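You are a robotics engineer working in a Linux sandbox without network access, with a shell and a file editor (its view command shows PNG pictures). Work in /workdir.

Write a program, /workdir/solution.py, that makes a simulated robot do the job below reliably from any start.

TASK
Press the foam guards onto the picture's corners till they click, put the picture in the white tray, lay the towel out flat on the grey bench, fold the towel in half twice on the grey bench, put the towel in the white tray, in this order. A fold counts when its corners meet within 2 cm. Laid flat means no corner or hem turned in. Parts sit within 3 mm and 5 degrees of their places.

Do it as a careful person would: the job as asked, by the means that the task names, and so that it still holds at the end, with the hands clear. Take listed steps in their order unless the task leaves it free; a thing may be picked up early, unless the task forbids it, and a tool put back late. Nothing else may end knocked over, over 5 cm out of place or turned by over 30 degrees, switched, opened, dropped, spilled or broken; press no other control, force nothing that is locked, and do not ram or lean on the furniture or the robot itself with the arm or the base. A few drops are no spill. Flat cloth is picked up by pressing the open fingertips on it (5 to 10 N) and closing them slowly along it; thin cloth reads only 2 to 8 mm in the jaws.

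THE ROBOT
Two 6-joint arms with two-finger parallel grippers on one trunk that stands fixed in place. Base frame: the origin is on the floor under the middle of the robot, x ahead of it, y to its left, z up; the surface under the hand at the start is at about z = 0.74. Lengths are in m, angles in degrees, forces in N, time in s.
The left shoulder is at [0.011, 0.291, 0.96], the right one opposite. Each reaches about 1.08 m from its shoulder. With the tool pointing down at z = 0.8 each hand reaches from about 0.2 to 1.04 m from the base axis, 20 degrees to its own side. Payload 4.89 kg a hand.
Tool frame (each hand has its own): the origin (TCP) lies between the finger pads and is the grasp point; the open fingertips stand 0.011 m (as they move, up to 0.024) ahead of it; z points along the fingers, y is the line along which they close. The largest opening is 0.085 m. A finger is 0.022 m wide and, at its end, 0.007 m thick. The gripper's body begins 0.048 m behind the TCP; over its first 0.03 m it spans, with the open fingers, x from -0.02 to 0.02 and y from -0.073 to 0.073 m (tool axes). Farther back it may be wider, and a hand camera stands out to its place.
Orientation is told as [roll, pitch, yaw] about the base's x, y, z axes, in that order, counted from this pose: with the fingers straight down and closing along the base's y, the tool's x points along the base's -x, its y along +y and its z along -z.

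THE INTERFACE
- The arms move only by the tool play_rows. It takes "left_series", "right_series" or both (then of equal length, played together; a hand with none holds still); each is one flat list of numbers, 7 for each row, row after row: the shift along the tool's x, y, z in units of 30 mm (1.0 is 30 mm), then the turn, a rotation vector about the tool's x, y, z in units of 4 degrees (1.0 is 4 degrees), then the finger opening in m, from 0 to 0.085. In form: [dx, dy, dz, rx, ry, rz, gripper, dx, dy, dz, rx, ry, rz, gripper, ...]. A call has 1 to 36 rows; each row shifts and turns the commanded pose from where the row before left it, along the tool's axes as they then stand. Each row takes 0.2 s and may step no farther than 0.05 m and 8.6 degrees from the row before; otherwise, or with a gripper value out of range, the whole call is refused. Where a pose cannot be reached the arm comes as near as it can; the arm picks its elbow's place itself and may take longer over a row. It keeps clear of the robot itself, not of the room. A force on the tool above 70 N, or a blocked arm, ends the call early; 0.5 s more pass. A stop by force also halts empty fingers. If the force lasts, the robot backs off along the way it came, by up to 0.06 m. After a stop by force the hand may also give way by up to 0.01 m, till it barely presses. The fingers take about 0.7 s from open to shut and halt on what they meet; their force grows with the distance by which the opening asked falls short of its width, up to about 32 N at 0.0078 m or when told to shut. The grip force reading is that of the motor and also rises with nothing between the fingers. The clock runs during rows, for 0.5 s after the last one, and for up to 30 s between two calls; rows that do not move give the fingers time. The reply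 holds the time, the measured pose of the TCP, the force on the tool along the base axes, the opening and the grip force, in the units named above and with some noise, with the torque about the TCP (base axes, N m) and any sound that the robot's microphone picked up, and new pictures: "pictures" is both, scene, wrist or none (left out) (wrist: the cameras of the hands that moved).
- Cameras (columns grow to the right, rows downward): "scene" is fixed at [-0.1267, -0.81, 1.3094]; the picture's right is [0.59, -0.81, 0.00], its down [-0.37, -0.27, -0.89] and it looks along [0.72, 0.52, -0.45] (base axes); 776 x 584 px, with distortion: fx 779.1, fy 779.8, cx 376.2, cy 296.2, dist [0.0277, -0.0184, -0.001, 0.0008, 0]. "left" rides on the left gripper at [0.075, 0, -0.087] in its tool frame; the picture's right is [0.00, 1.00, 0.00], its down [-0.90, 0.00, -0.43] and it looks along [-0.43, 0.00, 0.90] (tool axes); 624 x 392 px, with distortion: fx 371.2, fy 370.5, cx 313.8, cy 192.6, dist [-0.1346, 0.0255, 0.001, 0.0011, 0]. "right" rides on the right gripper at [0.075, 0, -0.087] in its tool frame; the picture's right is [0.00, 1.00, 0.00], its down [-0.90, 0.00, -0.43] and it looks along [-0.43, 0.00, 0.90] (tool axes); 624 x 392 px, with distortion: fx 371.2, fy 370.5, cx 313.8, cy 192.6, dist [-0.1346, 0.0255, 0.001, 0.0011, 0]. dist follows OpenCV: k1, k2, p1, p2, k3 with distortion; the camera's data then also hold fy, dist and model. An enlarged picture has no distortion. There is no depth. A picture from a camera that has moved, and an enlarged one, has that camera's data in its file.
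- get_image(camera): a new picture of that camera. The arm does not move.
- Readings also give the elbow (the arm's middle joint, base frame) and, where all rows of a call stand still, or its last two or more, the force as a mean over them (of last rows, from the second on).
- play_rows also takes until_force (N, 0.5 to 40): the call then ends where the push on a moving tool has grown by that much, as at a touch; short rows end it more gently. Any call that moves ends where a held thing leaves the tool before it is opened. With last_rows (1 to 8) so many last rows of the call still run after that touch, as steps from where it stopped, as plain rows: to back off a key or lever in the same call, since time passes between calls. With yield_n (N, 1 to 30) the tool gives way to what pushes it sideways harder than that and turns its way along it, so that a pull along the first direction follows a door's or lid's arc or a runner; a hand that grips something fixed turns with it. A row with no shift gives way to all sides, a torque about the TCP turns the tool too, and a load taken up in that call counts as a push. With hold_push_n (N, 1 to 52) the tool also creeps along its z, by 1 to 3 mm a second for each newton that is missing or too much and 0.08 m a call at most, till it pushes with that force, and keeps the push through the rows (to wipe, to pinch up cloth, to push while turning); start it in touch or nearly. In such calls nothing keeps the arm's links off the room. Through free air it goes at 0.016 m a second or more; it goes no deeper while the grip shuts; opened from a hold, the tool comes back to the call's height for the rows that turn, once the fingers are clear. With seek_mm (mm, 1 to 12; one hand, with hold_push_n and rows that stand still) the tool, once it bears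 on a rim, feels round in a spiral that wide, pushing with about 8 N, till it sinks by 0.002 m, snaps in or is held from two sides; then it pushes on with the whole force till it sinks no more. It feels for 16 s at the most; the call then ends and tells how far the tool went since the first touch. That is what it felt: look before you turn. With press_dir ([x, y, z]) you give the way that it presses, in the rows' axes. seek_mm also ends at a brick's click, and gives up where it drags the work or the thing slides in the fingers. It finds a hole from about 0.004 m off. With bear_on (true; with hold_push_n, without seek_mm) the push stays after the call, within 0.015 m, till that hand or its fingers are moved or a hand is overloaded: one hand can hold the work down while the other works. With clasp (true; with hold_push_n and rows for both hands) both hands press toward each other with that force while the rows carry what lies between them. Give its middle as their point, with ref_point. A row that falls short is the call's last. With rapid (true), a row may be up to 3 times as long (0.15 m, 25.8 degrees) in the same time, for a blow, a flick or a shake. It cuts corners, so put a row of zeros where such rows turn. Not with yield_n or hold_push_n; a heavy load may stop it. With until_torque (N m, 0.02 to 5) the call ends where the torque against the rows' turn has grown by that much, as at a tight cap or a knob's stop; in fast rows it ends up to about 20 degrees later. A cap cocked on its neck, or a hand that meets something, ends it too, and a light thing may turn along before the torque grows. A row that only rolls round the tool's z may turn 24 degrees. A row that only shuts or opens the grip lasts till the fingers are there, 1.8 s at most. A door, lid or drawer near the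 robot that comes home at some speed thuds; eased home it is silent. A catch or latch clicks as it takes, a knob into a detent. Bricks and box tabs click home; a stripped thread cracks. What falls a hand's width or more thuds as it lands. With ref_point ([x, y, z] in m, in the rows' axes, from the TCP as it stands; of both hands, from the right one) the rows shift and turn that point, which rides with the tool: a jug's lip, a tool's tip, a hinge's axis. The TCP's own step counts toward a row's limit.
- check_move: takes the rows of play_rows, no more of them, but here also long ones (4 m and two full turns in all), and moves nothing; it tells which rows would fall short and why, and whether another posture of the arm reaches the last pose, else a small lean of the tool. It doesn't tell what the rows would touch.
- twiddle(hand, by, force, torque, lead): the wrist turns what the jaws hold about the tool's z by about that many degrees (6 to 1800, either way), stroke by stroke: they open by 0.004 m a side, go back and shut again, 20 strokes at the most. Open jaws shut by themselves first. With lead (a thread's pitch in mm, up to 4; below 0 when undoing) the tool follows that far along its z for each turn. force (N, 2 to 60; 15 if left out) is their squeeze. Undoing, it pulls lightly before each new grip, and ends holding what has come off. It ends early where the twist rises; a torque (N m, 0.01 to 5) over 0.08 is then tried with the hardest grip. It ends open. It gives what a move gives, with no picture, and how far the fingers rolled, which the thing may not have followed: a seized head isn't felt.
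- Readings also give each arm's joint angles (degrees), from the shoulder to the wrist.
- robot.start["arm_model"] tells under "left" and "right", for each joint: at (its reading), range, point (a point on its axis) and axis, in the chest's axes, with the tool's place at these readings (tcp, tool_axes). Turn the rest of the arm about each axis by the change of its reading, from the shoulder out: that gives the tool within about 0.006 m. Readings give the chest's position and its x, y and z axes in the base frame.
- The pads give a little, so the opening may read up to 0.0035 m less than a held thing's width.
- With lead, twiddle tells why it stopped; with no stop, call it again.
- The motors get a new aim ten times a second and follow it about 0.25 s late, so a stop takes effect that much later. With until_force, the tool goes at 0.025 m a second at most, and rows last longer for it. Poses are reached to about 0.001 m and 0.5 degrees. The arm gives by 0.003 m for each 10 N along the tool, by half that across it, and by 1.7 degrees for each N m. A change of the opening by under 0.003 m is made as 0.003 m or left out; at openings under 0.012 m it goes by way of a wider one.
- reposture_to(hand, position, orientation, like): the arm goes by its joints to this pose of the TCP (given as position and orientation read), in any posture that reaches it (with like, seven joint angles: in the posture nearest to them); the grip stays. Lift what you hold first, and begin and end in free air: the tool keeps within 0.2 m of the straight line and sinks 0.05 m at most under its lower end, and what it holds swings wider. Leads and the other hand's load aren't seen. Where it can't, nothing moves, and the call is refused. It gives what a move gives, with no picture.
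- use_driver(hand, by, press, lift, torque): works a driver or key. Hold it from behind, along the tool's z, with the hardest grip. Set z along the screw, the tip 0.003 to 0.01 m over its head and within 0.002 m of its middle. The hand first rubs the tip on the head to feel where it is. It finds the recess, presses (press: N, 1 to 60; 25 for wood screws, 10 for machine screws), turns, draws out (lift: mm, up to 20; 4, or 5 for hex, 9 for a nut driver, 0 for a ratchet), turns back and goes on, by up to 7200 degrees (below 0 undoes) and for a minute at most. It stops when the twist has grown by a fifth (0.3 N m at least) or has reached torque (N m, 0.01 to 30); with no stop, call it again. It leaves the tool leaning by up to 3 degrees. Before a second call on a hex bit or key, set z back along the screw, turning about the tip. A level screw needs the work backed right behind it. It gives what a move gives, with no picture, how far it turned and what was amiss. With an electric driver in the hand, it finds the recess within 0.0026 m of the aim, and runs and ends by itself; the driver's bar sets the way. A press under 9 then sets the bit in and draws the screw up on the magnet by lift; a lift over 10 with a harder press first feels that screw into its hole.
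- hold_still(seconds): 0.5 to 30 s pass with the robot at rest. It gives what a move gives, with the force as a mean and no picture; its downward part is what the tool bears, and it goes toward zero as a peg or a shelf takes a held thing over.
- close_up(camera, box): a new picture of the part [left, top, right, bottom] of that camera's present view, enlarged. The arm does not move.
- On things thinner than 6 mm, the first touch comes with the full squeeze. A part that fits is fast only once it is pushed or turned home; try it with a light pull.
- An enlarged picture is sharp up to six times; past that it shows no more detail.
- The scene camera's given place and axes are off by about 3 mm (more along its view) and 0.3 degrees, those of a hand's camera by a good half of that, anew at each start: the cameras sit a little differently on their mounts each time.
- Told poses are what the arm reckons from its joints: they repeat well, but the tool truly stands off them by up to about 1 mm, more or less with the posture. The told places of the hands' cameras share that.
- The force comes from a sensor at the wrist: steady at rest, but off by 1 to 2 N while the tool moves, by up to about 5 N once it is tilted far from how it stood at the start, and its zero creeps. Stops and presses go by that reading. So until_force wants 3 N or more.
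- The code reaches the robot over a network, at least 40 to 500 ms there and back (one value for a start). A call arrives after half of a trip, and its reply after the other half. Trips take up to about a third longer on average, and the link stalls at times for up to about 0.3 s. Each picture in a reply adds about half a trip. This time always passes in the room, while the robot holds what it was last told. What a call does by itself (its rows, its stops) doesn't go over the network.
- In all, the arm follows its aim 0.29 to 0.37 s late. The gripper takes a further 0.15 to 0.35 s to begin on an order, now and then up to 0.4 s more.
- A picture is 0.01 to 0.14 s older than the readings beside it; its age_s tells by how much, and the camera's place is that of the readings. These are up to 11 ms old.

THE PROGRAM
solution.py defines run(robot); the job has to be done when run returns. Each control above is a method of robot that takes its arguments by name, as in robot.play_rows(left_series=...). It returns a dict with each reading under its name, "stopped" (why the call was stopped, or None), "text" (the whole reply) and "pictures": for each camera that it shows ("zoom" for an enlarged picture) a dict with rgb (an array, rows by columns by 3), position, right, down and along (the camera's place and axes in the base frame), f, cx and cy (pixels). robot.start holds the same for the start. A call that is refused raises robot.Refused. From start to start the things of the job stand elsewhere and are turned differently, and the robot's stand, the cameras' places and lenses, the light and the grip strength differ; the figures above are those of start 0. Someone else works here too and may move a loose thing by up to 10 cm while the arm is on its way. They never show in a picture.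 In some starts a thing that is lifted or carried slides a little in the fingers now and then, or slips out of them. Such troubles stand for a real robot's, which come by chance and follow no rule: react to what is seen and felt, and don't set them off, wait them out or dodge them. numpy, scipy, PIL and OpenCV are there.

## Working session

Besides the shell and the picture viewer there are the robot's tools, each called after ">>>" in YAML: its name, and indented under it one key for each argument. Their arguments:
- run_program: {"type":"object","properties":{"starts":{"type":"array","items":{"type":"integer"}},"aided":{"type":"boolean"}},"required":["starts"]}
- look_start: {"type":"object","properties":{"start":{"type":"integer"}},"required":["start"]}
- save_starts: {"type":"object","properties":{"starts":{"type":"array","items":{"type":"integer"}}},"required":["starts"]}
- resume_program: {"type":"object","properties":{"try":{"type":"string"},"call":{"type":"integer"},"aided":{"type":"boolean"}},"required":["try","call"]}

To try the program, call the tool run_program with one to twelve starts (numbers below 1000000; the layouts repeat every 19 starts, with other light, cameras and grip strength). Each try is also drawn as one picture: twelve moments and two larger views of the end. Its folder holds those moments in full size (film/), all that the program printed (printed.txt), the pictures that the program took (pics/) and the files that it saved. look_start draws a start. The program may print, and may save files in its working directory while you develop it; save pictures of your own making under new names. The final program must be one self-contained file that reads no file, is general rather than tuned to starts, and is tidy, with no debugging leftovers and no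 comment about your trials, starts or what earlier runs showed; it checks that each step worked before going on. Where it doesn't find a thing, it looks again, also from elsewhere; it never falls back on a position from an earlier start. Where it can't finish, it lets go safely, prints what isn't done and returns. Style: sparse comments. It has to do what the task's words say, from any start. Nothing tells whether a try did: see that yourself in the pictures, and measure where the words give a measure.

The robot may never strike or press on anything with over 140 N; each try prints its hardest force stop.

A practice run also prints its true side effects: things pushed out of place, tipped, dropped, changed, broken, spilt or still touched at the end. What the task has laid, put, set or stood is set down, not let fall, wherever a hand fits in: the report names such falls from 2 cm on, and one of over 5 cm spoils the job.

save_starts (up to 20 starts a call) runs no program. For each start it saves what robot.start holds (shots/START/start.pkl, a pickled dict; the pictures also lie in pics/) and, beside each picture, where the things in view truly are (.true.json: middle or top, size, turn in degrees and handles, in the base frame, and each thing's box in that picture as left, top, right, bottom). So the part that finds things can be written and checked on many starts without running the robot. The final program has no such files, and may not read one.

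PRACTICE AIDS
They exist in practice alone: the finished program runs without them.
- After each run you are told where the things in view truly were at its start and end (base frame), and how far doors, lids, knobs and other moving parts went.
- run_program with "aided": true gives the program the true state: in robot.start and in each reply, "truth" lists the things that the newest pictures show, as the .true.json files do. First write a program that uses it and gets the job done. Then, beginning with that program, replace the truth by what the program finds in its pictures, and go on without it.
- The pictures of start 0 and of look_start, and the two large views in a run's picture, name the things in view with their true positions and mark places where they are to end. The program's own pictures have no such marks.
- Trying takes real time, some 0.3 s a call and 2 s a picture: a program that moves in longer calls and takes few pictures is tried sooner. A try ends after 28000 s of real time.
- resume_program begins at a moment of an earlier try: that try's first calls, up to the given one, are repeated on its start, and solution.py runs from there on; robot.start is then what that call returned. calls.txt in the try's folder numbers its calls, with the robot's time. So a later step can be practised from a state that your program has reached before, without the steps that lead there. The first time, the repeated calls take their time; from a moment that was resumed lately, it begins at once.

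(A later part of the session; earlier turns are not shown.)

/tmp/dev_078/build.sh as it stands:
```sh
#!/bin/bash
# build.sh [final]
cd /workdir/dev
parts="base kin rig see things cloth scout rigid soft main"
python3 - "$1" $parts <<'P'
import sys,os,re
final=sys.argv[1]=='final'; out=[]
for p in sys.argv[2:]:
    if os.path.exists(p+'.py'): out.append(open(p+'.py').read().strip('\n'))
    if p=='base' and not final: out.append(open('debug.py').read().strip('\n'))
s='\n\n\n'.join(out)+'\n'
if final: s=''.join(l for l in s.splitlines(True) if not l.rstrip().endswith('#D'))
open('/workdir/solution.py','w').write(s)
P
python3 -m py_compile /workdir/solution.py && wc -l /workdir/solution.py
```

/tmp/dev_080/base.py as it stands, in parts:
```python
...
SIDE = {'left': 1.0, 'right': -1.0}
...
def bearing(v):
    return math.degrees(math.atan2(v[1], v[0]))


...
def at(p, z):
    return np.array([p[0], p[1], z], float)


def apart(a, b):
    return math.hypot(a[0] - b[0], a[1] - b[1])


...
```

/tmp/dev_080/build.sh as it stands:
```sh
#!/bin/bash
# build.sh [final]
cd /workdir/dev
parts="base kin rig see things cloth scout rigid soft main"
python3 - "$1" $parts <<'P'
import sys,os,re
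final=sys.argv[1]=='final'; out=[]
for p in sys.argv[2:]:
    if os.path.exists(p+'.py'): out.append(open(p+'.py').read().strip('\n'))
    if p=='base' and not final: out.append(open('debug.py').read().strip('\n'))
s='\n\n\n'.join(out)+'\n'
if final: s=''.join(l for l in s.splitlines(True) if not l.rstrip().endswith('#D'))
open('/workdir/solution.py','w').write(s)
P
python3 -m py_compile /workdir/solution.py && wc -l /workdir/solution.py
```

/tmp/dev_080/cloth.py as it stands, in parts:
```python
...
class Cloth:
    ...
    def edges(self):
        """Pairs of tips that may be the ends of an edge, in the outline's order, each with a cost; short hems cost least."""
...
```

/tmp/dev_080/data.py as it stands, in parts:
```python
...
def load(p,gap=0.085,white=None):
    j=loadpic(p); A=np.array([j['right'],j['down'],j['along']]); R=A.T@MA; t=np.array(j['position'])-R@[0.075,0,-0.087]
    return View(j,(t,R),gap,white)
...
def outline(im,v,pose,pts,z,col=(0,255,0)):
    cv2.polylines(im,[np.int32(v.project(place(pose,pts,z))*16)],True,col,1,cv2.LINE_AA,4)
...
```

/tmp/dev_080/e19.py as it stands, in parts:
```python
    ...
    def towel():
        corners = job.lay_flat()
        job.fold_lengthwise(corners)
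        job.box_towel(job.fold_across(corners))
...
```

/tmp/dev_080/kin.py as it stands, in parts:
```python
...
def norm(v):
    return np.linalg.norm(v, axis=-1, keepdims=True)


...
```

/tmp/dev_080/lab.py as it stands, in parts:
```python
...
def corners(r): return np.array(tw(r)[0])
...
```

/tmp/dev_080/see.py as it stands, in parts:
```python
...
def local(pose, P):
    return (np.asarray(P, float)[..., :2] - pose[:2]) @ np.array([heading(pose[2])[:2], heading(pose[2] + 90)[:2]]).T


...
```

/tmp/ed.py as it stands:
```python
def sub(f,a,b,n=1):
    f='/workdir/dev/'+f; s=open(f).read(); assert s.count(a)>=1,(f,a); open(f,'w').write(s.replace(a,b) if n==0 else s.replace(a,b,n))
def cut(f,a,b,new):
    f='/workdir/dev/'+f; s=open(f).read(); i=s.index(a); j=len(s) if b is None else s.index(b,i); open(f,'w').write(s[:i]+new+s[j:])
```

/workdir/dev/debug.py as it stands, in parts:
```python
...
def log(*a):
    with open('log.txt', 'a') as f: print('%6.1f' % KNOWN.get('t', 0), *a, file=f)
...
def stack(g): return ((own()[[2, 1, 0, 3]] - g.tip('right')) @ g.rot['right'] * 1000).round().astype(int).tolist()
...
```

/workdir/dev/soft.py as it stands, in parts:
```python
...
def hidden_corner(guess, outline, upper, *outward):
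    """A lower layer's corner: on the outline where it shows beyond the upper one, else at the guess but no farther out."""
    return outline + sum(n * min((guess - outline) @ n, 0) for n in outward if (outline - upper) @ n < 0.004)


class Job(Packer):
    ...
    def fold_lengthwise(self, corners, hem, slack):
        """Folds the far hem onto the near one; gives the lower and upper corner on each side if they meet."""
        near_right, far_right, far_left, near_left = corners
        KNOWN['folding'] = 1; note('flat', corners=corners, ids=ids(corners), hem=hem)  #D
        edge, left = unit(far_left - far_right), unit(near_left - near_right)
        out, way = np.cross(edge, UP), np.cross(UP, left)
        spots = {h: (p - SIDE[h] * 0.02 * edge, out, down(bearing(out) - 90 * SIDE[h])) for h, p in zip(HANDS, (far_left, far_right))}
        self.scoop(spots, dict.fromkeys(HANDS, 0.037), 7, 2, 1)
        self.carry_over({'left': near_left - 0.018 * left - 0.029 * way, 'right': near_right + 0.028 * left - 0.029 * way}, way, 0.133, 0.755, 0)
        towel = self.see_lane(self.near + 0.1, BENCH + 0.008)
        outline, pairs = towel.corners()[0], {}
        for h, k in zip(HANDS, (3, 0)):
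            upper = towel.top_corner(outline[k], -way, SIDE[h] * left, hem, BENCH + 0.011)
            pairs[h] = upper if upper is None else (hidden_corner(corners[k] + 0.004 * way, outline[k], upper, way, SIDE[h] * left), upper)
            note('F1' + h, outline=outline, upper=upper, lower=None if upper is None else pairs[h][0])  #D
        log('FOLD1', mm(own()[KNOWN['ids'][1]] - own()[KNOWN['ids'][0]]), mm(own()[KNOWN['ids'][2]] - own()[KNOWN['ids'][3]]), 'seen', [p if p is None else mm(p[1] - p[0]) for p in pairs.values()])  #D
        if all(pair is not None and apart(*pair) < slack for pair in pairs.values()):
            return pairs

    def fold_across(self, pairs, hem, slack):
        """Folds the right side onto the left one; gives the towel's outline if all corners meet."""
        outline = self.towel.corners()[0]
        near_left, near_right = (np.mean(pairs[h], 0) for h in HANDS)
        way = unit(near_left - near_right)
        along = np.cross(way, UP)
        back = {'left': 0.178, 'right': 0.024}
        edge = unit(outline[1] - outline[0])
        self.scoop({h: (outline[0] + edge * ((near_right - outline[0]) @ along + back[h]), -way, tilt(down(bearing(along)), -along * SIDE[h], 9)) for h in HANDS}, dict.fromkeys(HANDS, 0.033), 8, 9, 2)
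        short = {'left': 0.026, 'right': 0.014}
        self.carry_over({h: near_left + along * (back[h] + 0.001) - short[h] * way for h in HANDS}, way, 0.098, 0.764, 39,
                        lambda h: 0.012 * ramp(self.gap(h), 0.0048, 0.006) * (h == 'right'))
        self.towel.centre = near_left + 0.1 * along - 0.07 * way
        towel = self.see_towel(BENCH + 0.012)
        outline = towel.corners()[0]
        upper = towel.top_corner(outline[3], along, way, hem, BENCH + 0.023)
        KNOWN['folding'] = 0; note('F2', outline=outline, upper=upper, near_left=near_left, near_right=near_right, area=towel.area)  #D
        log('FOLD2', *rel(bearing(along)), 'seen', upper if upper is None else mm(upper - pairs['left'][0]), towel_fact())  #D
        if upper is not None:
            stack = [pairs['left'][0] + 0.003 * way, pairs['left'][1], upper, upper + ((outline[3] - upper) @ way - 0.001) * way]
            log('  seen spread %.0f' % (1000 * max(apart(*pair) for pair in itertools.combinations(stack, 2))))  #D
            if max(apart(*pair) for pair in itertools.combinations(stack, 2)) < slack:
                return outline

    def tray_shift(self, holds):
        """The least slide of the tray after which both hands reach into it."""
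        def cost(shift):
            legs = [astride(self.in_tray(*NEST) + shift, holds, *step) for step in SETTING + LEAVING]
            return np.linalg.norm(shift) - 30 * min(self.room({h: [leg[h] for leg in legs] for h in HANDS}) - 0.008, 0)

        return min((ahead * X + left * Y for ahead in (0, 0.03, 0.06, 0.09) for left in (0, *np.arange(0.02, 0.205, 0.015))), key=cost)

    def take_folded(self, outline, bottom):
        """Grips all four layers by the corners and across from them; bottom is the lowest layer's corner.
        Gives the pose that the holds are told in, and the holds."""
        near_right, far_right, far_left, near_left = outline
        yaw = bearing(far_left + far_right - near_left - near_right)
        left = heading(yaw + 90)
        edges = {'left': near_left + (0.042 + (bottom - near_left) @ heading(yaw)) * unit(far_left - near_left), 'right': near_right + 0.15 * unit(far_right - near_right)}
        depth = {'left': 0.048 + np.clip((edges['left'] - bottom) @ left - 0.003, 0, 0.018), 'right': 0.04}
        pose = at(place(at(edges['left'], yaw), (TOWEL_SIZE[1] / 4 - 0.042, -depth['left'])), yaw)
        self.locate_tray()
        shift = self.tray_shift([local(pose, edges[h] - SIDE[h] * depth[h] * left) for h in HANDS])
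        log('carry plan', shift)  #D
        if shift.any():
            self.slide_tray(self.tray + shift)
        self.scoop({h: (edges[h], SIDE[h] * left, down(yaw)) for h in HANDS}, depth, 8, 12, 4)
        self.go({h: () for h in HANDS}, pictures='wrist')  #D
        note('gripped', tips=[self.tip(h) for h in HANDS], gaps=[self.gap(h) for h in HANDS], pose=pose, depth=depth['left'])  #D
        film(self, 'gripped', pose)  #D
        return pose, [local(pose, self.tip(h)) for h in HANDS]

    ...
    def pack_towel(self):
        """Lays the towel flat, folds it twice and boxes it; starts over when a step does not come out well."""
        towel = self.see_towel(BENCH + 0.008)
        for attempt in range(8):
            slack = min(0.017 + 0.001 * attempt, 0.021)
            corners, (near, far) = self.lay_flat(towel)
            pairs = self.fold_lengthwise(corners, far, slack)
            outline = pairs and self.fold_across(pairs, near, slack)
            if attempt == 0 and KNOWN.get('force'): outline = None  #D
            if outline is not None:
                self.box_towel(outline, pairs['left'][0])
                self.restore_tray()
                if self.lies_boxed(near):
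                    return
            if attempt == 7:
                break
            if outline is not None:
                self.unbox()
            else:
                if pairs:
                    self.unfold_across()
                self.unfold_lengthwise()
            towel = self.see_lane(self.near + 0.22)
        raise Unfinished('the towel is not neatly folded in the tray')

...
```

```bash
cd /workdir && cat > /tmp/b3.py <<'E'
import pickle,numpy as np,itertools
np.set_printoptions(suppress=True,precision=2,linewidth=200)
R=pickle.load(open('/tmp/f2.pkl','rb')); g=lambda k:np.array([r[k] for r in R])
C,C1,lo,up,O,U,fl,rlo,rup,O1=map(g,'C C1 lo up O U flat rlo rup O1'.split())
def reg(name,y,F):
    A=np.c_[np.ones(len(y)),np.array(list(F.values())).T]; w=np.ones(len(y))
    for _ in range(10):
        c=np.linalg.lstsq(A*w[:,None],y*w,rcond=None)[0]; e=y-A@c; w=1/np.sqrt(1+(e/4)**2)
    print(name,'sd0 %.1f'%y.std(),'res %.1f'%e.std(),'max %.0f %.0f'%(e.min(),e.max()),'c0 %.1f'%c[0],{k:round(float(v),2) for k,v in zip(F,c[1:])})
for ax,n in enumerate(('along','across')):
    ref=up[:,ax]
    F={'lo':lo[:,ax]-ref,'flat':fl[:,0,ax]-ref,'O1':O1[:,ax]-ref,'O':O[:,ax]-ref,'U':U[:,ax]-ref,'r':rup[:,ax]-rlo[:,ax]}
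    for k in range(4): reg('%s L%d'%(n,k+1),C[:,k,ax]-ref,F)
    reg(n+' L3-L4',C[:,2,ax]-C[:,3,ax],{'O-U':O[:,ax]-U[:,ax],'r':F['r']})
    reg(n+' L3-L4 true F1',C[:,2,ax]-C[:,3,ax],{'r':C1[:,2,ax]-C1[:,3,ax]})
    reg(n+' r',C1[:,2,ax]-C1[:,3,ax],{'r':F['r']})
E
python3 /tmp/b3.py
```

```text
along L1 sd0 4.0 res 2.9 max -8 7 c0 -3.2 {'lo': 0.25, 'flat': 0.44, 'O1': 0.04, 'O': -0.17, 'U': -0.04, 'r': -0.14}
along L2 sd0 2.3 res 1.9 max -7 4 c0 -0.9 {'lo': -0.33, 'flat': 0.31, 'O1': 0.42, 'O': 0.2, 'U': -0.11, 'r': -0.18}
along L3 sd0 2.8 res 1.4 max -3 4 c0 0.6 {'lo': 0.64, 'flat': -0.3, 'O1': -0.2, 'O': 0.21, 'U': 0.15, 'r': 0.23}
along L4 sd0 5.8 res 1.4 max -2 3 c0 -1.2 {'lo': -0.03, 'flat': 0.3, 'O1': -0.14, 'O': 0.08, 'U': 0.82, 'r': -0.18}
along L3-L4 sd0 5.2 res 2.9 max -6 8 c0 -0.4 {'O-U': 0.57, 'r': 0.37}
along L3-L4 true F1 sd0 5.2 res 2.6 max -9 6 c0 -2.0 {'r': 0.99}
along r sd0 4.7 res 3.6 max -13 6 c0 0.4 {'r': 0.49}
across L1 sd0 4.5 res 3.3 max -6 8 c0 1.6 {'lo': 0.29, 'flat': 0.87, 'O1': 0.0, 'O': 0.08, 'U': -0.03, 'r': 0.04}
across L2 sd0 3.6 res 2.7 max -6 7 c0 1.2 {'lo': 0.45, 'flat': 0.38, 'O1': -0.14, 'O': 0.14, 'U': 0.02, 'r': 0.06}
across L3 sd0 5.4 res 2.2 max -10 6 c0 1.3 {'lo': -0.73, 'flat': 0.04, 'O1': 0.69, 'O': 0.89, 'U': -0.03, 'r': -0.03}
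across L4 sd0 5.9 res 3.2 max -14 5 c0 -5.0 {'lo': 0.61, 'flat': -0.33, 'O1': -0.4, 'O': 0.41, 'U': 0.57, 'r': 0.3}
across L3-L4 sd0 4.6 res 2.9 max -6 9 c0 7.8 {'O-U': 0.49, 'r': -0.33}
across L3-L4 true F1 sd0 4.6 res 4.6 max -16 14 c0 13.3 {'r': -0.08}
across r sd0 3.1 res 2.5 max -5 8 c0 5.7 {'r': 0.5}
```

```bash
cd /workdir && cat dev/lab.sh; grep -l take_folded dev/e*.py; grep -l box_towel dev/e*.py; cat dev/lab.py | head -80; cat dev/e39.py | head -50
```

```text
#!/bin/bash
cd /workdir/dev; for p in base debug kin rig see things cloth scout rigid soft $*; do cat $p.py; echo; echo; done > ../solution.py; python3 -m py_compile ../solution.py
dev/e19.py
dev/e25.py
dev/e40.py
dev/e41.py
dev/e42.py
YC=-0.08
def tipw(w): return 0.011+0.05715*(math.sqrt(1-((w/2-0.0049)/0.05715)**2)-0.753)
def flat2(g,robot):
    C = np.array(thing(robot.start,'towel')[0]['own_corners']); m = np.array(thing(robot.start,'towel')[0]['centre'])
    e = unit(at(C[2]-C[3],0)); n = np.cross(e, UP)
    if n@(m-C[2])<0: n=-n
    R = down(wrap(bearing(e)-90,180))
    pinch(g,{'left':(C[2]-e*0.022+n*0.010,R),'right':(C[3]+e*0.022+n*0.010,R)})
    def P(x,z,w,a=0,gr=None,**k): return {**{h:tipat([x,YC+SIDE[h]*w/2,z],tilt(down(0),X,a),gr) for h in HANDS},**k}
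    g.go({h:(at(g.pos[h],0.95),) for h in HANDS}, P(0.6,1.17,0.18))
    r=g.go(P(0.6,1.17,0.27), until_force=3); log('taut',brief(r,*HANDS))
    w=g.pos['left'][1]-g.pos['right'][1]-0.003
    r=g.go(P(0.92,1.17,w,45,step=0.03),dict(P(0.92,1.17,w,45),rows=4),P(0.47,0.79,w,0,step=0.025),P(0.41,0.752,w,0,step=0.02),P(0.41,0.752,w,0,0.04,rows=3),P(0.40,0.85,w,0,0.04))
def prelude(g,robot):
    B=thing(robot.start,'picture')[0]; p=np.array(B['centre'])-0.056*heading(B['yaw']+90); R=down(wrap(B['yaw'],180))
    g.move('left',(at(p,0.85),R,0.034),(at(p,0.80),)); r=g.move('left',(at(p,0.775),),until_force=4)
    g.move('left',(g.pos['left']+0.002*UP,),(None,None,0.0))
    g.go({'left':(g.pos['left']+0.24*Y-0.001*UP,)},step=0.025)
    g.move('left',(None,None,0.034),(at(g.pos['left'],0.95),))
    flat2(g,robot)
def corners(r): return np.array(tw(r)[0])
def mm(v): return (np.asarray(v)[...,:2]*1000).round().astype(int).tolist()
def spread(C): return 'SPREAD %.0f'%(1000*max(apart(a,b) for a in C for b in C)),mm(C-C.mean(0))
def tip(g,h): return g.pos[h]+TIP*g.rot[h][:,2]
def edge_pinch(g,spots,dep,w,push,tl,still,top,via=0.82):
    dep/=1000; w/=1000; Rs={h:tilt(R,-n,tl) for h,(p,n,R) in spots.items()}; t=math.radians(tl)
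    c={h:n*math.cos(t)-UP*math.sin(t) for h,(p,n,R) in spots.items()}
    def P(z): return {h:(at(p-n*dep,z)+c[h]*w/2-tipw(w)*Rs[h][:,2],Rs[h],w) for h,(p,n,R) in spots.items()}
    g.go(P(via),P(top+0.002)|{'step':0.03})
    ws=list(np.arange(w-0.004,0.0115,-0.004)); p0=dict(g.pos); legs=[{h:() for h in spots}|{'rows':5}]
    for x,x0 in zip(ws+[0.0,0.0],[w]+ws+[0.006]): legs.append({h:(p0[h]-c[h]*(w-x0)/2*still,None,x) for h in spots})
    r=g.go(*legs,hold_push_n=push); log(' pinch',[(r[h+'_finger_gap'],r[h+'_force'][2],mm(tip(g,h)),round(tip(g,h)[2],4)) for h in spots],r['stopped'])
def carry_over(g,goal,d,H,zend,rt=0,opening=0.03):
    s={h:tip(g,h) for h in goal}; R0=dict(g.rot)
    def P(t,z,**k): return {h:tipat(at(s[h]+(goal[h]-s[h])*t,z),tilt(R0[h],d,-rt*t)) for h in goal}|k
    z0=0.748; L=apart(*[(s[h],goal[h]) for h in goal][0])
    r=g.go(P(0.03/L,z0+0.04),P(0.38,z0+H),P(0.62,z0+H*0.95),P(1-0.025/L,zend+0.03),P(1,zend,step=0.012),step=0.022)
    log(' held',[(r[h+'_finger_gap'],r[h+'_force'][2],mm(tip(g,h))) for h in goal],r['stopped'])
    g.go({h:(g.pos[h]+0.006*d,None,opening) for h in goal}|{'rows':3},{h:(g.pos[h]+0.035*UP+0.012*d,) for h in goal}|{'step':0.012},{h:(at(g.pos[h]+0.012*d,0.9),None,OPEN) for h in goal},pictures='wrist')
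    return g.last
def scoop(g,spots,dep,m,push,tl,layers,via=0.82,pictures='none'):
    t=math.radians(tl); dep/=1000; w=(dep+m/1000)/math.cos(t); Rs={h:tilt(R,-n,tl) for h,(p,n,R) in spots.items()}
    def zI(x): return 0.74+max(0.002*layers,(x+0.007)*math.sin(t))
    def P(h,x,z):
        p,n,_=spots[h]; return at(p-n*dep,z)+(n*math.cos(t)-UP*math.sin(t))*x/2-tipw(x)*Rs[h][:,2]
    z0=max(zI(w)+0.004,0.74+0.0055*layers+0.002)
    g.go({h:(P(h,w,via),Rs[h],w) for h in spots},{h:(P(h,w,z0),) for h in spots}|{'step':0.03})
    ws=list(np.linspace(w,0.012,int((w-0.012)/0.004)+1)[1:]); legs=[{h:() for h in spots}|{'rows':6}]
    for x,x0 in zip(ws+[0.0,0.0],[w]+ws+[0.002*layers+0.002]): legs.append({h:(P(h,x0,zI(x0)+z0-zI(w)),None,x) for h in spots})
    r=g.go(*legs,hold_push_n=push,pictures=pictures); log(' scoop',(dep,m,push,tl),[(r[h+'_finger_gap'],r[h+'_force'][2],float(round(tip(g,h)[2],4))) for h in spots],r['stopped'] or '')
def flat3(g,robot,sweep):
    C = np.array(thing(robot.start,'towel')[0]['own_corners']); m = np.array(thing(robot.start,'towel')[0]['centre'])
    e = unit(at(C[2]-C[3],0)); n = np.cross(e, UP)
    if n@(m-C[2])<0: n=-n
    R = down(wrap(bearing(e)-90,180))
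    pinch(g,{'left':(C[2]-e*0.022+n*0.010,R),'right':(C[3]+e*0.022+n*0.010,R)})
    def P(x,z,w,a=0,gr=None,**k): return {**{h:tipat([x,YC+SIDE[h]*w/2,z],tilt(down(0),X,a),gr) for h in HANDS},**k}
    g.go({h:(at(g.pos[h],0.95),) for h in HANDS}, P(0.6,1.17,0.18))
    r=g.go(P(0.6,1.17,0.27), until_force=3)
    w=g.pos['left'][1]-g.pos['right'][1]-0.003; log('taut',round(w,3))
    g.go(P(0.92,1.17,w,45,step=0.03),dict(P(0.92,1.17,w,45),rows=4),P(0.47,0.79,w,0,step=0.025),P(0.41,0.750,w,0,step=0.02))
    if sweep==1:
        g.go(P(0.41,0.750,w+0.02,0,0.03,rows=3),P(0.41,0.746,w+0.04,0,0.03),P(0.41,0.746,0.33,0,0.03,step=0.01))
    elif sweep==2:
        g.go(P(0.41,0.750,w+0.03,0,0.04,rows=3),P(0.41,0.744,w+0.04,0,0.04),P(0.41,0.744,0.36,0,0.04,step=0.01))
    elif sweep==3:
        g.go(P(0.41,0.77,w,0),P(0.41,0.77,w+0.05,0,0.05,rows=3))
    else: g.go(P(0.41,0.752,w,0,0.04,rows=3))
    g.go({h:(at(g.pos[h],0.85),) for h in HANDS})
def prelude3(g,robot,sweep):
    B=thing(robot.start,'picture')[0]; p=np.array(B['centre'])-0.056*heading(B['yaw']+90); R=down(wrap(B['yaw'],180))
    g.move('left',(at(p,0.85),R,0.034),(at(p,0.80),)); r=g.move('left',(at(p,0.775),),until_force=4)
    g.move('left',(g.pos['left']+0.002*UP,),(None,None,0.0))
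    g.go({'left':(g.pos['left']+0.24*Y-0.001*UP,)},step=0.025)
    g.move('left',(None,None,0.034),(at(g.pos['left'],0.95),))
    flat3(g,robot,sweep)
def ssnap(job, tag, P, half=70):
    pic = job.robot.start['pictures'].get('scene') or KNOWN['scene']
    d = np.array(P) - pic['position']; u = pic['cx'] + pic['f'] * (d @ pic['right']) / (d @ pic['along']); v = pic['cy'] + pic['f'] * (d @ pic['down']) / (d @ pic['along'])
    u, v = int(np.clip(u, half * 1.3, 775 - half * 1.3)), int(np.clip(v, half, 583 - half))
    r = job.robot.close_up(camera='scene', box=[int(u - half * 1.25), v - half, int(u + half * 1.25), v + half]); absorb(r) if 't' in r else None
    z = r['pictures']['zoom']['rgb']
    KNOWN.setdefault('snaps', []).append(cv2.putText(cv2.resize(np.ascontiguousarray(z[..., :3]), (375, 300), interpolation=cv2.INTER_AREA), tag, (4, 18), 0, 0.6, (255, 255, 0), 2))
    S = KNOWN['snaps'] + [KNOWN['snaps'][0] * 0] * (-len(KNOWN['snaps']) % 4)
    cv2.imwrite('snaps.png', np.vstack([np.hstack(S[i:i + 4]) for i in range(0, len(S), 4)])[..., ::-1])
def run(robot):
    job = setup(robot); KNOWN['scene'] = job.last['pictures']['scene']
    job.look('right', (0.55, -0.45, 0.75), 0.45, 0)
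    t = KNOWN['white tray'][0]; job.tray = np.array([*t['centre'][:2], t['yaw']])
    job.front = KNOWN['grey bench'][0]['top'][0] - 0.4; job.plan_lane(); job.towel = namedtuple('T', 'centre')(np.array([job.near + 0.1, job.lane + 0.07, 0.75]))
    for xl, xr, dl, dr, squeeze, lean, film in V:
        near_right, far_right, far_left, near_left = job.see_towel(BENCH + 0.012).corners()[0]
        y0 = bearing(far_left - near_left); e, w = heading(y0), heading(y0 + 90)
        C = own(); order = KNOWN.setdefault('order', np.argsort(C[:, 2])); a = (C[order[1:]] - C[order[0]]) @ turn(UP, y0)
        mid = (near_left + far_right) / 2
        def shot(tag):
            job.go({'left': (), 'right': ()}, pictures='wrist'); C = own()[order]
            log(tag, [job.gap(h) for h in HANDS], ((C[0] - at(near_left, BENCH)) @ turn(UP, y0) * 1000).round(), ((C[1:] - C[0]) @ turn(UP, y0) * 1000).round().astype(int).tolist())
            if film: ssnap(job, tag, at(mid, 0.80))
        edge = unit(far_right - near_right)
        spots = {'left': (near_left + (xl or 0) * e, w, down(y0)), 'right': (near_right + edge * (xr - (near_right - near_left) @ e), -w, down(y0))}
        if xl is None:
            h = 'right'; job.scoop({h: spots[h]}, dr, 8, 12, 4); job.move(h, (None, None, 0.0)); T, R = job.tip(h), job.rot[h]
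            def one(dy, z, l): return tip_at(at(T + dy * w, z), tilt(R, w, l))
            job.move(h, one(0.003, 0.78, lean / 2), one(0.02, 0.83, lean), one(0.03, 0.89, lean), step=0.015); shot('up')
            job.move(h, one(0.07, 0.89, lean), one(0.07, 0.855, lean), one(0.055, 0.83, lean), step=0.015); shot('touch')
            job.move(h, one(0.02, 0.78, lean / 2), one(0, 0.75, 0), step=0.015); shot('down')
            job.move(h, (job.pos[h] + 0.006 * UP, None, 0.04), (), ()); job.move(h, (job.pos[h] - 0.04 * w + 0.012 * UP,), (job.pos[h] - 0.06 * w + 0.08 * UP,), step=0.012); shot('free')
            C = own(); D = (C[order[1:]] - C[order[0]]) @ turn(UP, y0)
            log('V one', (xr, dr, lean), 'from', mm(a), 'DELTA', mm(D - a), spread()[0], (C[order, 2] * 1000).round(), towel_fact()); continue
        job.scoop(spots, dl, 8, 12, 4)
        job.go({h: (None, None, 0.0) for h in HANDS}); shot('gripped')
        T, R = {h: job.tip(h) for h in HANDS}, dict(job.rot)
        def both(z, q, l, dx=0): return {h: tip_at(at(T[h] - SIDE[h] * w * q / 2 + dx * e, z), tilt(R[h], -SIDE[h] * w, l)) for h in HANDS}
        log('room', job.room({h: [p[:2]] for h, p in both(0.86, squeeze, lean).items()}), apart(T['left'], T['right']))
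        job.go(both(0.77, squeeze, lean), both(0.87, squeeze, lean), step=0.015); shot('up')
        job.go(both(0.87, squeeze, lean, 0.05), both(0.87, squeeze, lean), both(0.77, squeeze, lean), both(0.748, 0, 0), step=0.015); shot('down')
        job.go({h: (job.pos[h] + 0.006 * UP, None, 0.04) for h in HANDS}, {h: () for h in HANDS} | {'rows': 2})
        job.go({h: (job.pos[h] + SIDE[h] * 0.04 * w + 0.012 * UP,) for h in HANDS}, {h: (job.pos[h] + SIDE[h] * 0.06 * w + 0.08 * UP,) for h in HANDS}, step=0.012); shot('free')
        C = own(); D = (C[order[1:]] - C[order[0]]) @ turn(UP, y0)
        log('V', (xl, xr, dl, dr, squeeze, lean), 'from', mm(a), 'DELTA', mm(D - a), spread()[0], (C[order, 2] * 1000).round(), towel_fact())
        job.travel({'left': (*PARK['left'], OPEN)})
V = ((None, 0.1, 0, 0.05, 0, 0, 1), (None, 0.1, 0, 0.05, 0, 30, 1), (None, 0.08, 0, 0.035, 0, 15, 1))
```

```bash
cd /workdir && cat > /tmp/b4.py <<'E'
import pickle,numpy as np,itertools
np.set_printoptions(suppress=True,precision=1,linewidth=200)
R=pickle.load(open('/tmp/f2.pkl','rb')); g=lambda k:np.array([r[k] for r in R])
C,C1,lo,up,O,U,fl,rlo,rup,O1,old=map(g,'C C1 lo up O U flat rlo rup O1 stack'.split())
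new=np.array(['073' not in r['d'] for r in R])
sp=lambda S:np.max([np.linalg.norm(S[:,i]-S[:,j],axis=1) for i,j in itertools.combinations(range(4),2)],0)
print('new means',(C-C[:,:1])[new].mean(0).tolist(),'\nsd',(C-C[:,:1])[new].std(0).tolist(),'spread',sp(C)[new].mean())
L1=(lo+fl[:,0]+[-4,0])/2+[-2,2]
L2=(2*up+L1)/3+[0,0]
L3=np.c_[(L1+up+O+U)[:,0]/4,O[:,1]+1.5]
L4=np.c_[U[:,0]+0.5,(O+U)[:,1]/2-4.5]
S=np.stack([L1,L2,L3,L4],1)
print('err mean',(S-C).mean(0).round(1).tolist(),'sd',(S-C).std(0).round(1).tolist())
for n,E in (('old',old),('new',S)):
    e=sp(E)-sp(C); print(n,'mean %.1f sd %.1f min %.0f max %.0f'%(e.mean(),e.std(),e.min(),e.max()))
    for thr in (13,14,15,16,17,18): a=sp(E)<thr; print('  thr',thr,'acc %.2f'%a.mean(),'bad',np.sort(sp(C)[a])[-5:])
E
python3 /tmp/b4.py
```

```text
new means [[0.0, 0.0], [-0.5434171420048386, 1.0598818087879767], [-0.35356270341707713, 6.369191760825616], [4.27425360252339, -6.133608820926765]] 
sd [[0.0, 0.0], [3.8828410397754767, 2.692300793826577], [4.22336999610093, 5.117566249887843], [4.979709396755352, 6.085231467592213]] spread 14.834373852756888
err mean [[-0.2, -0.4], [0.0, -0.6], [0.6, 0.3], [0.0, 0.3]] sd [[3.4, 3.3], [2.4, 3.1], [2.1, 2.4], [1.8, 3.5]]
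old mean -0.9 sd 4.0 min -11 max 9
  thr 13 acc 0.46 bad [14.6 16.1 18.  18.  18.4]
  thr 14 acc 0.51 bad [15.2 16.1 18.  18.  18.4]
  thr 15 acc 0.58 bad [18.  18.4 19.7 20.  21.2]
  thr 16 acc 0.68 bad [18.  18.4 19.7 20.  21.2]
  thr 17 acc 0.69 bad [18.  18.4 19.7 20.  21.2]
  thr 18 acc 0.75 bad [18.  18.4 19.7 20.  21.2]
new mean -1.0 sd 3.3 min -10 max 5
  thr 13 acc 0.38 bad [14.3 14.3 16.1 16.1 18.4]
  thr 14 acc 0.51 bad [16.1 16.1 18.  18.4 22.7]
  thr 15 acc 0.65 bad [18.  18.  18.4 19.7 22.7]
  thr 16 acc 0.72 bad [18.  18.4 19.7 21.2 22.7]
  thr 17 acc 0.82 bad [19.7 21.2 22.  22.7 24.2]
  thr 18 acc 0.88 bad [21.1 21.2 22.  22.7 24.2]
```

```bash
cd /workdir && cat > /tmp/b5.py <<'E'
exec(open('/tmp/b4.py').read().split('print(')[0])
O1r=None
def hid(guess,outl,upper,mode):
    res=outl.copy()
    for ax,s in ((0,-1),(1,1)):
        hidden=(outl-upper)[:,ax]*s<4
        g=guess[:,ax] if mode==1 else np.minimum(guess[:,ax]*s,outl[:,ax]*s+(2 if mode==2 else 0))*s
        res[:,ax]=np.where(hidden,g,outl[:,ax])
    return res
G=fl[:,0]+[-6,1]
for n,E in (('lo',lo),('guess',G),('hid0',hid(G,O1,up,0)),('hid1',hid(G,O1,up,1)),('hid2',hid(G,O1,up,2)),('avg',(G+hid(G,O1,up,0))/2),('avgO',(G+O1)/2),('avgup',(2*G+up)/3)):
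    for m,T in (('F1',C1),('F2',C)): e=E-T[:,0]; print(n,m,e.mean(0),e.std(0),end='   ')
    print()
for i in np.argsort(-np.abs(G-C[:,0]).max(1))[:14]: print(R[i]['d'][-11:],R[i]['t'],'true-G',C[i,0]-G[i],'F1',C1[i,0]-G[i],'O1-G',O1[i]-G[i],'up-G',up[i]-G[i],'O-G',O[i]-G[i])
E
python3 /tmp/b5.py
```

```text
lo F1 [ 2.7 -1.9] [3.1 2.4]   lo F2 [ 2.2 -2.8] [3.6 3.5]   
guess F1 [-0.1  0. ] [2.9 2.1]   guess F2 [-0.7 -0.9] [3.4 3.3]   
hid0 F1 [ 1.7 -1.5] [3.2 2.5]   hid0 F2 [ 1.1 -2.4] [3.6 3.6]   
hid1 F1 [-0.1  0. ] [2.9 2.1]   hid1 F2 [-0.6 -0.9] [3.4 3.3]   
hid2 F1 [ 0.8 -0.4] [3.  2.3]   hid2 F2 [ 0.2 -1.4] [3.5 3.4]   
avg F1 [ 0.8 -0.7] [2.8 2.1]   avg F2 [ 0.2 -1.7] [3.3 3.3]   
avgO F1 [-0.  -0.6] [3.  2.2]   avgO F2 [-0.6 -1.5] [3.4 3.4]   
avgup F1 [0.1 0.5] [2.6 2.4]   avgup F2 [-0.4 -0.4] [3.  3.5]   
073_start28 1356.2 true-G [5.7 9. ] F1 [3.7 4. ] O1-G [ 1.2 -0.6] up-G [5.3 4.4] O-G [ 1.  12.7]
078_start63 1170.0 true-G [6.4 7.7] F1 [3.4 2.7] O1-G [ 8.6 -2. ] up-G [7.4 1.7] O-G [ 7.  10.7]
073_start42 1142.7 true-G [5. 7.] F1 [3.5 2.8] O1-G [ 4.8 -1.9] up-G [3.6 1.8] O-G [ 3.8 10.4]
073_start40 879.6 true-G [6.5 3.4] F1 [6.5 1.4] O1-G [ 3.1 -8.2] up-G [  2.5 -11.1] O-G [9.6 6.6]
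080_start78 972.6 true-G [-6.4 -3.8] F1 [-6.5 -2.8] O1-G [-2.2 -1.1] up-G [-0.9  3.5] O-G [-2.1  7.2]
078_start68 453.4 true-G [-6.4 -2.2] F1 [-5.4 -2.2] O1-G [-4.7 -0.4] up-G [-3.1  2.7] O-G [-5.4 -1.8]
080_start76 422.7 true-G [-6.2 -1.1] F1 [-5.3 -0. ] O1-G [-4.4 -2.3] up-G [-4.1  1. ] O-G [0.7 1.3]
073_start42 502.8 true-G [-6.  -2.3] F1 [-6.  -1.3] O1-G [-0.5 -1. ] up-G [1.3 2.9] O-G [-1.9  0.8]
073_start22 1543.1 true-G [-5.7 -3.7] F1 [-2.8 -1.6] O1-G [9.1 2. ] up-G [-0.9  3.1] O-G [-3.2  4.9]
078_start63 838.7 true-G [-2.9  5.7] F1 [-2.9  4.7] O1-G [7.7 0.2] up-G [-8.5 -5.8] O-G [5.2 7.3]
080_start66 375.8 true-G [-0.8  5.6] F1 [-1.8  2.6] O1-G [-4.8 -2.7] up-G [-2.1  4. ] O-G [-3.   3.6]
080_start87 746.1 true-G [-5.4 -1.3] F1 [-5.5 -3.3] O1-G [-6.4 -2.6] up-G [-6.4 -0.5] O-G [-4.  10.5]
080_start73 717.9 true-G [5.4 3.4] F1 [4.4 2.3] O1-G [-0.9 -1.5] up-G [-0.7 -2.5] O-G [ 2.3 -0.9]
073_start33 795.1 true-G [3.9 5.4] F1 [2.1 1.3] O1-G [0.3 1. ] up-G [2.6 2.2] O-G [-1.7  7.2]
```

```bash
cd /workdir && cat > /tmp/p2.py <<'E'
exec(open('/tmp/ed.py').read())
sub('soft.py','''else at the guess but no farther out."""
    return outline + sum(n * min((guess - outline) @ n, 0) for n in outward if (outline - upper) @ n < 0.004)
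''','''else at the guess but hardly farther out."""
    return outline + sum(n * min((guess - outline) @ n, 0.004) for n in outward if (outline - upper) @ n < 0.004)


def stack_spread(bottom, second, top, rim):
    """How far the four stacked corners lie apart, along and across the towel. The third hides under the top one,
    which falls short of it by its longer way round the fold, and makes the rim of the outline."""
    third = (np.mean([bottom, second, top, rim], 0)[0], rim[1] + 0.0015)
    fourth = (top[0], min(top[1] + 0.002, (top[1] + rim[1]) / 2 - 0.0045))
    return max(apart(*pair) for pair in itertools.combinations((bottom + (0, 0.001), (bottom + 2 * second) / 3, third, fourth), 2))
''')
sub('soft.py','hidden_corner(corners[k] + 0.004 * way, outline[k]','hidden_corner(corners[k] + 0.0055 * way + 0.001 * SIDE[h] * left, outline[k]')
cut('soft.py','''            stack = [pairs['left'][0] + 0.003''','''    def tray_shift''','''            gap = stack_spread(*local(at(near_left, bearing(along)), [*pairs['left'], upper, outline[3]]))
            log('  seen spread %.0f' % (1000 * gap))  #D
            return outline if gap < slack else None

''')
sub('soft.py',"short = {'left': 0.026, 'right': 0.014}","short = {'left': 0.027, 'right': 0.0155}")
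sub('soft.py',"near_left + along * (back[h] + 0.001)","near_left + along * (back[h] + 0.002)")
sub('soft.py',"0.048 + np.clip((edges['left'] - bottom) @ left - 0.003, 0, 0.018)","0.053 + np.clip((edges['left'] - bottom) @ left - 0.001, 0, 0.017)")
sub('soft.py','''            slack = min(0.017 + 0.001 * attempt, 0.021)
''','''            slack = min(0.015 + 0.001 * attempt, 0.02)
''')
sub('soft.py','self.fold_lengthwise(corners, far, slack)','self.fold_lengthwise(corners, far, slack + 0.002)')
E
python3 /tmp/p2.py && dev/build.sh
```

```text
1687 /workdir/solution.py
```

```bash
cd /workdir && sed -i 's/along \* (back\[h\] + 0.002)/along * (back[h] + 0.001)/' dev/soft.py && dev/build.sh
```

```text
1687 /workdir/solution.py
```

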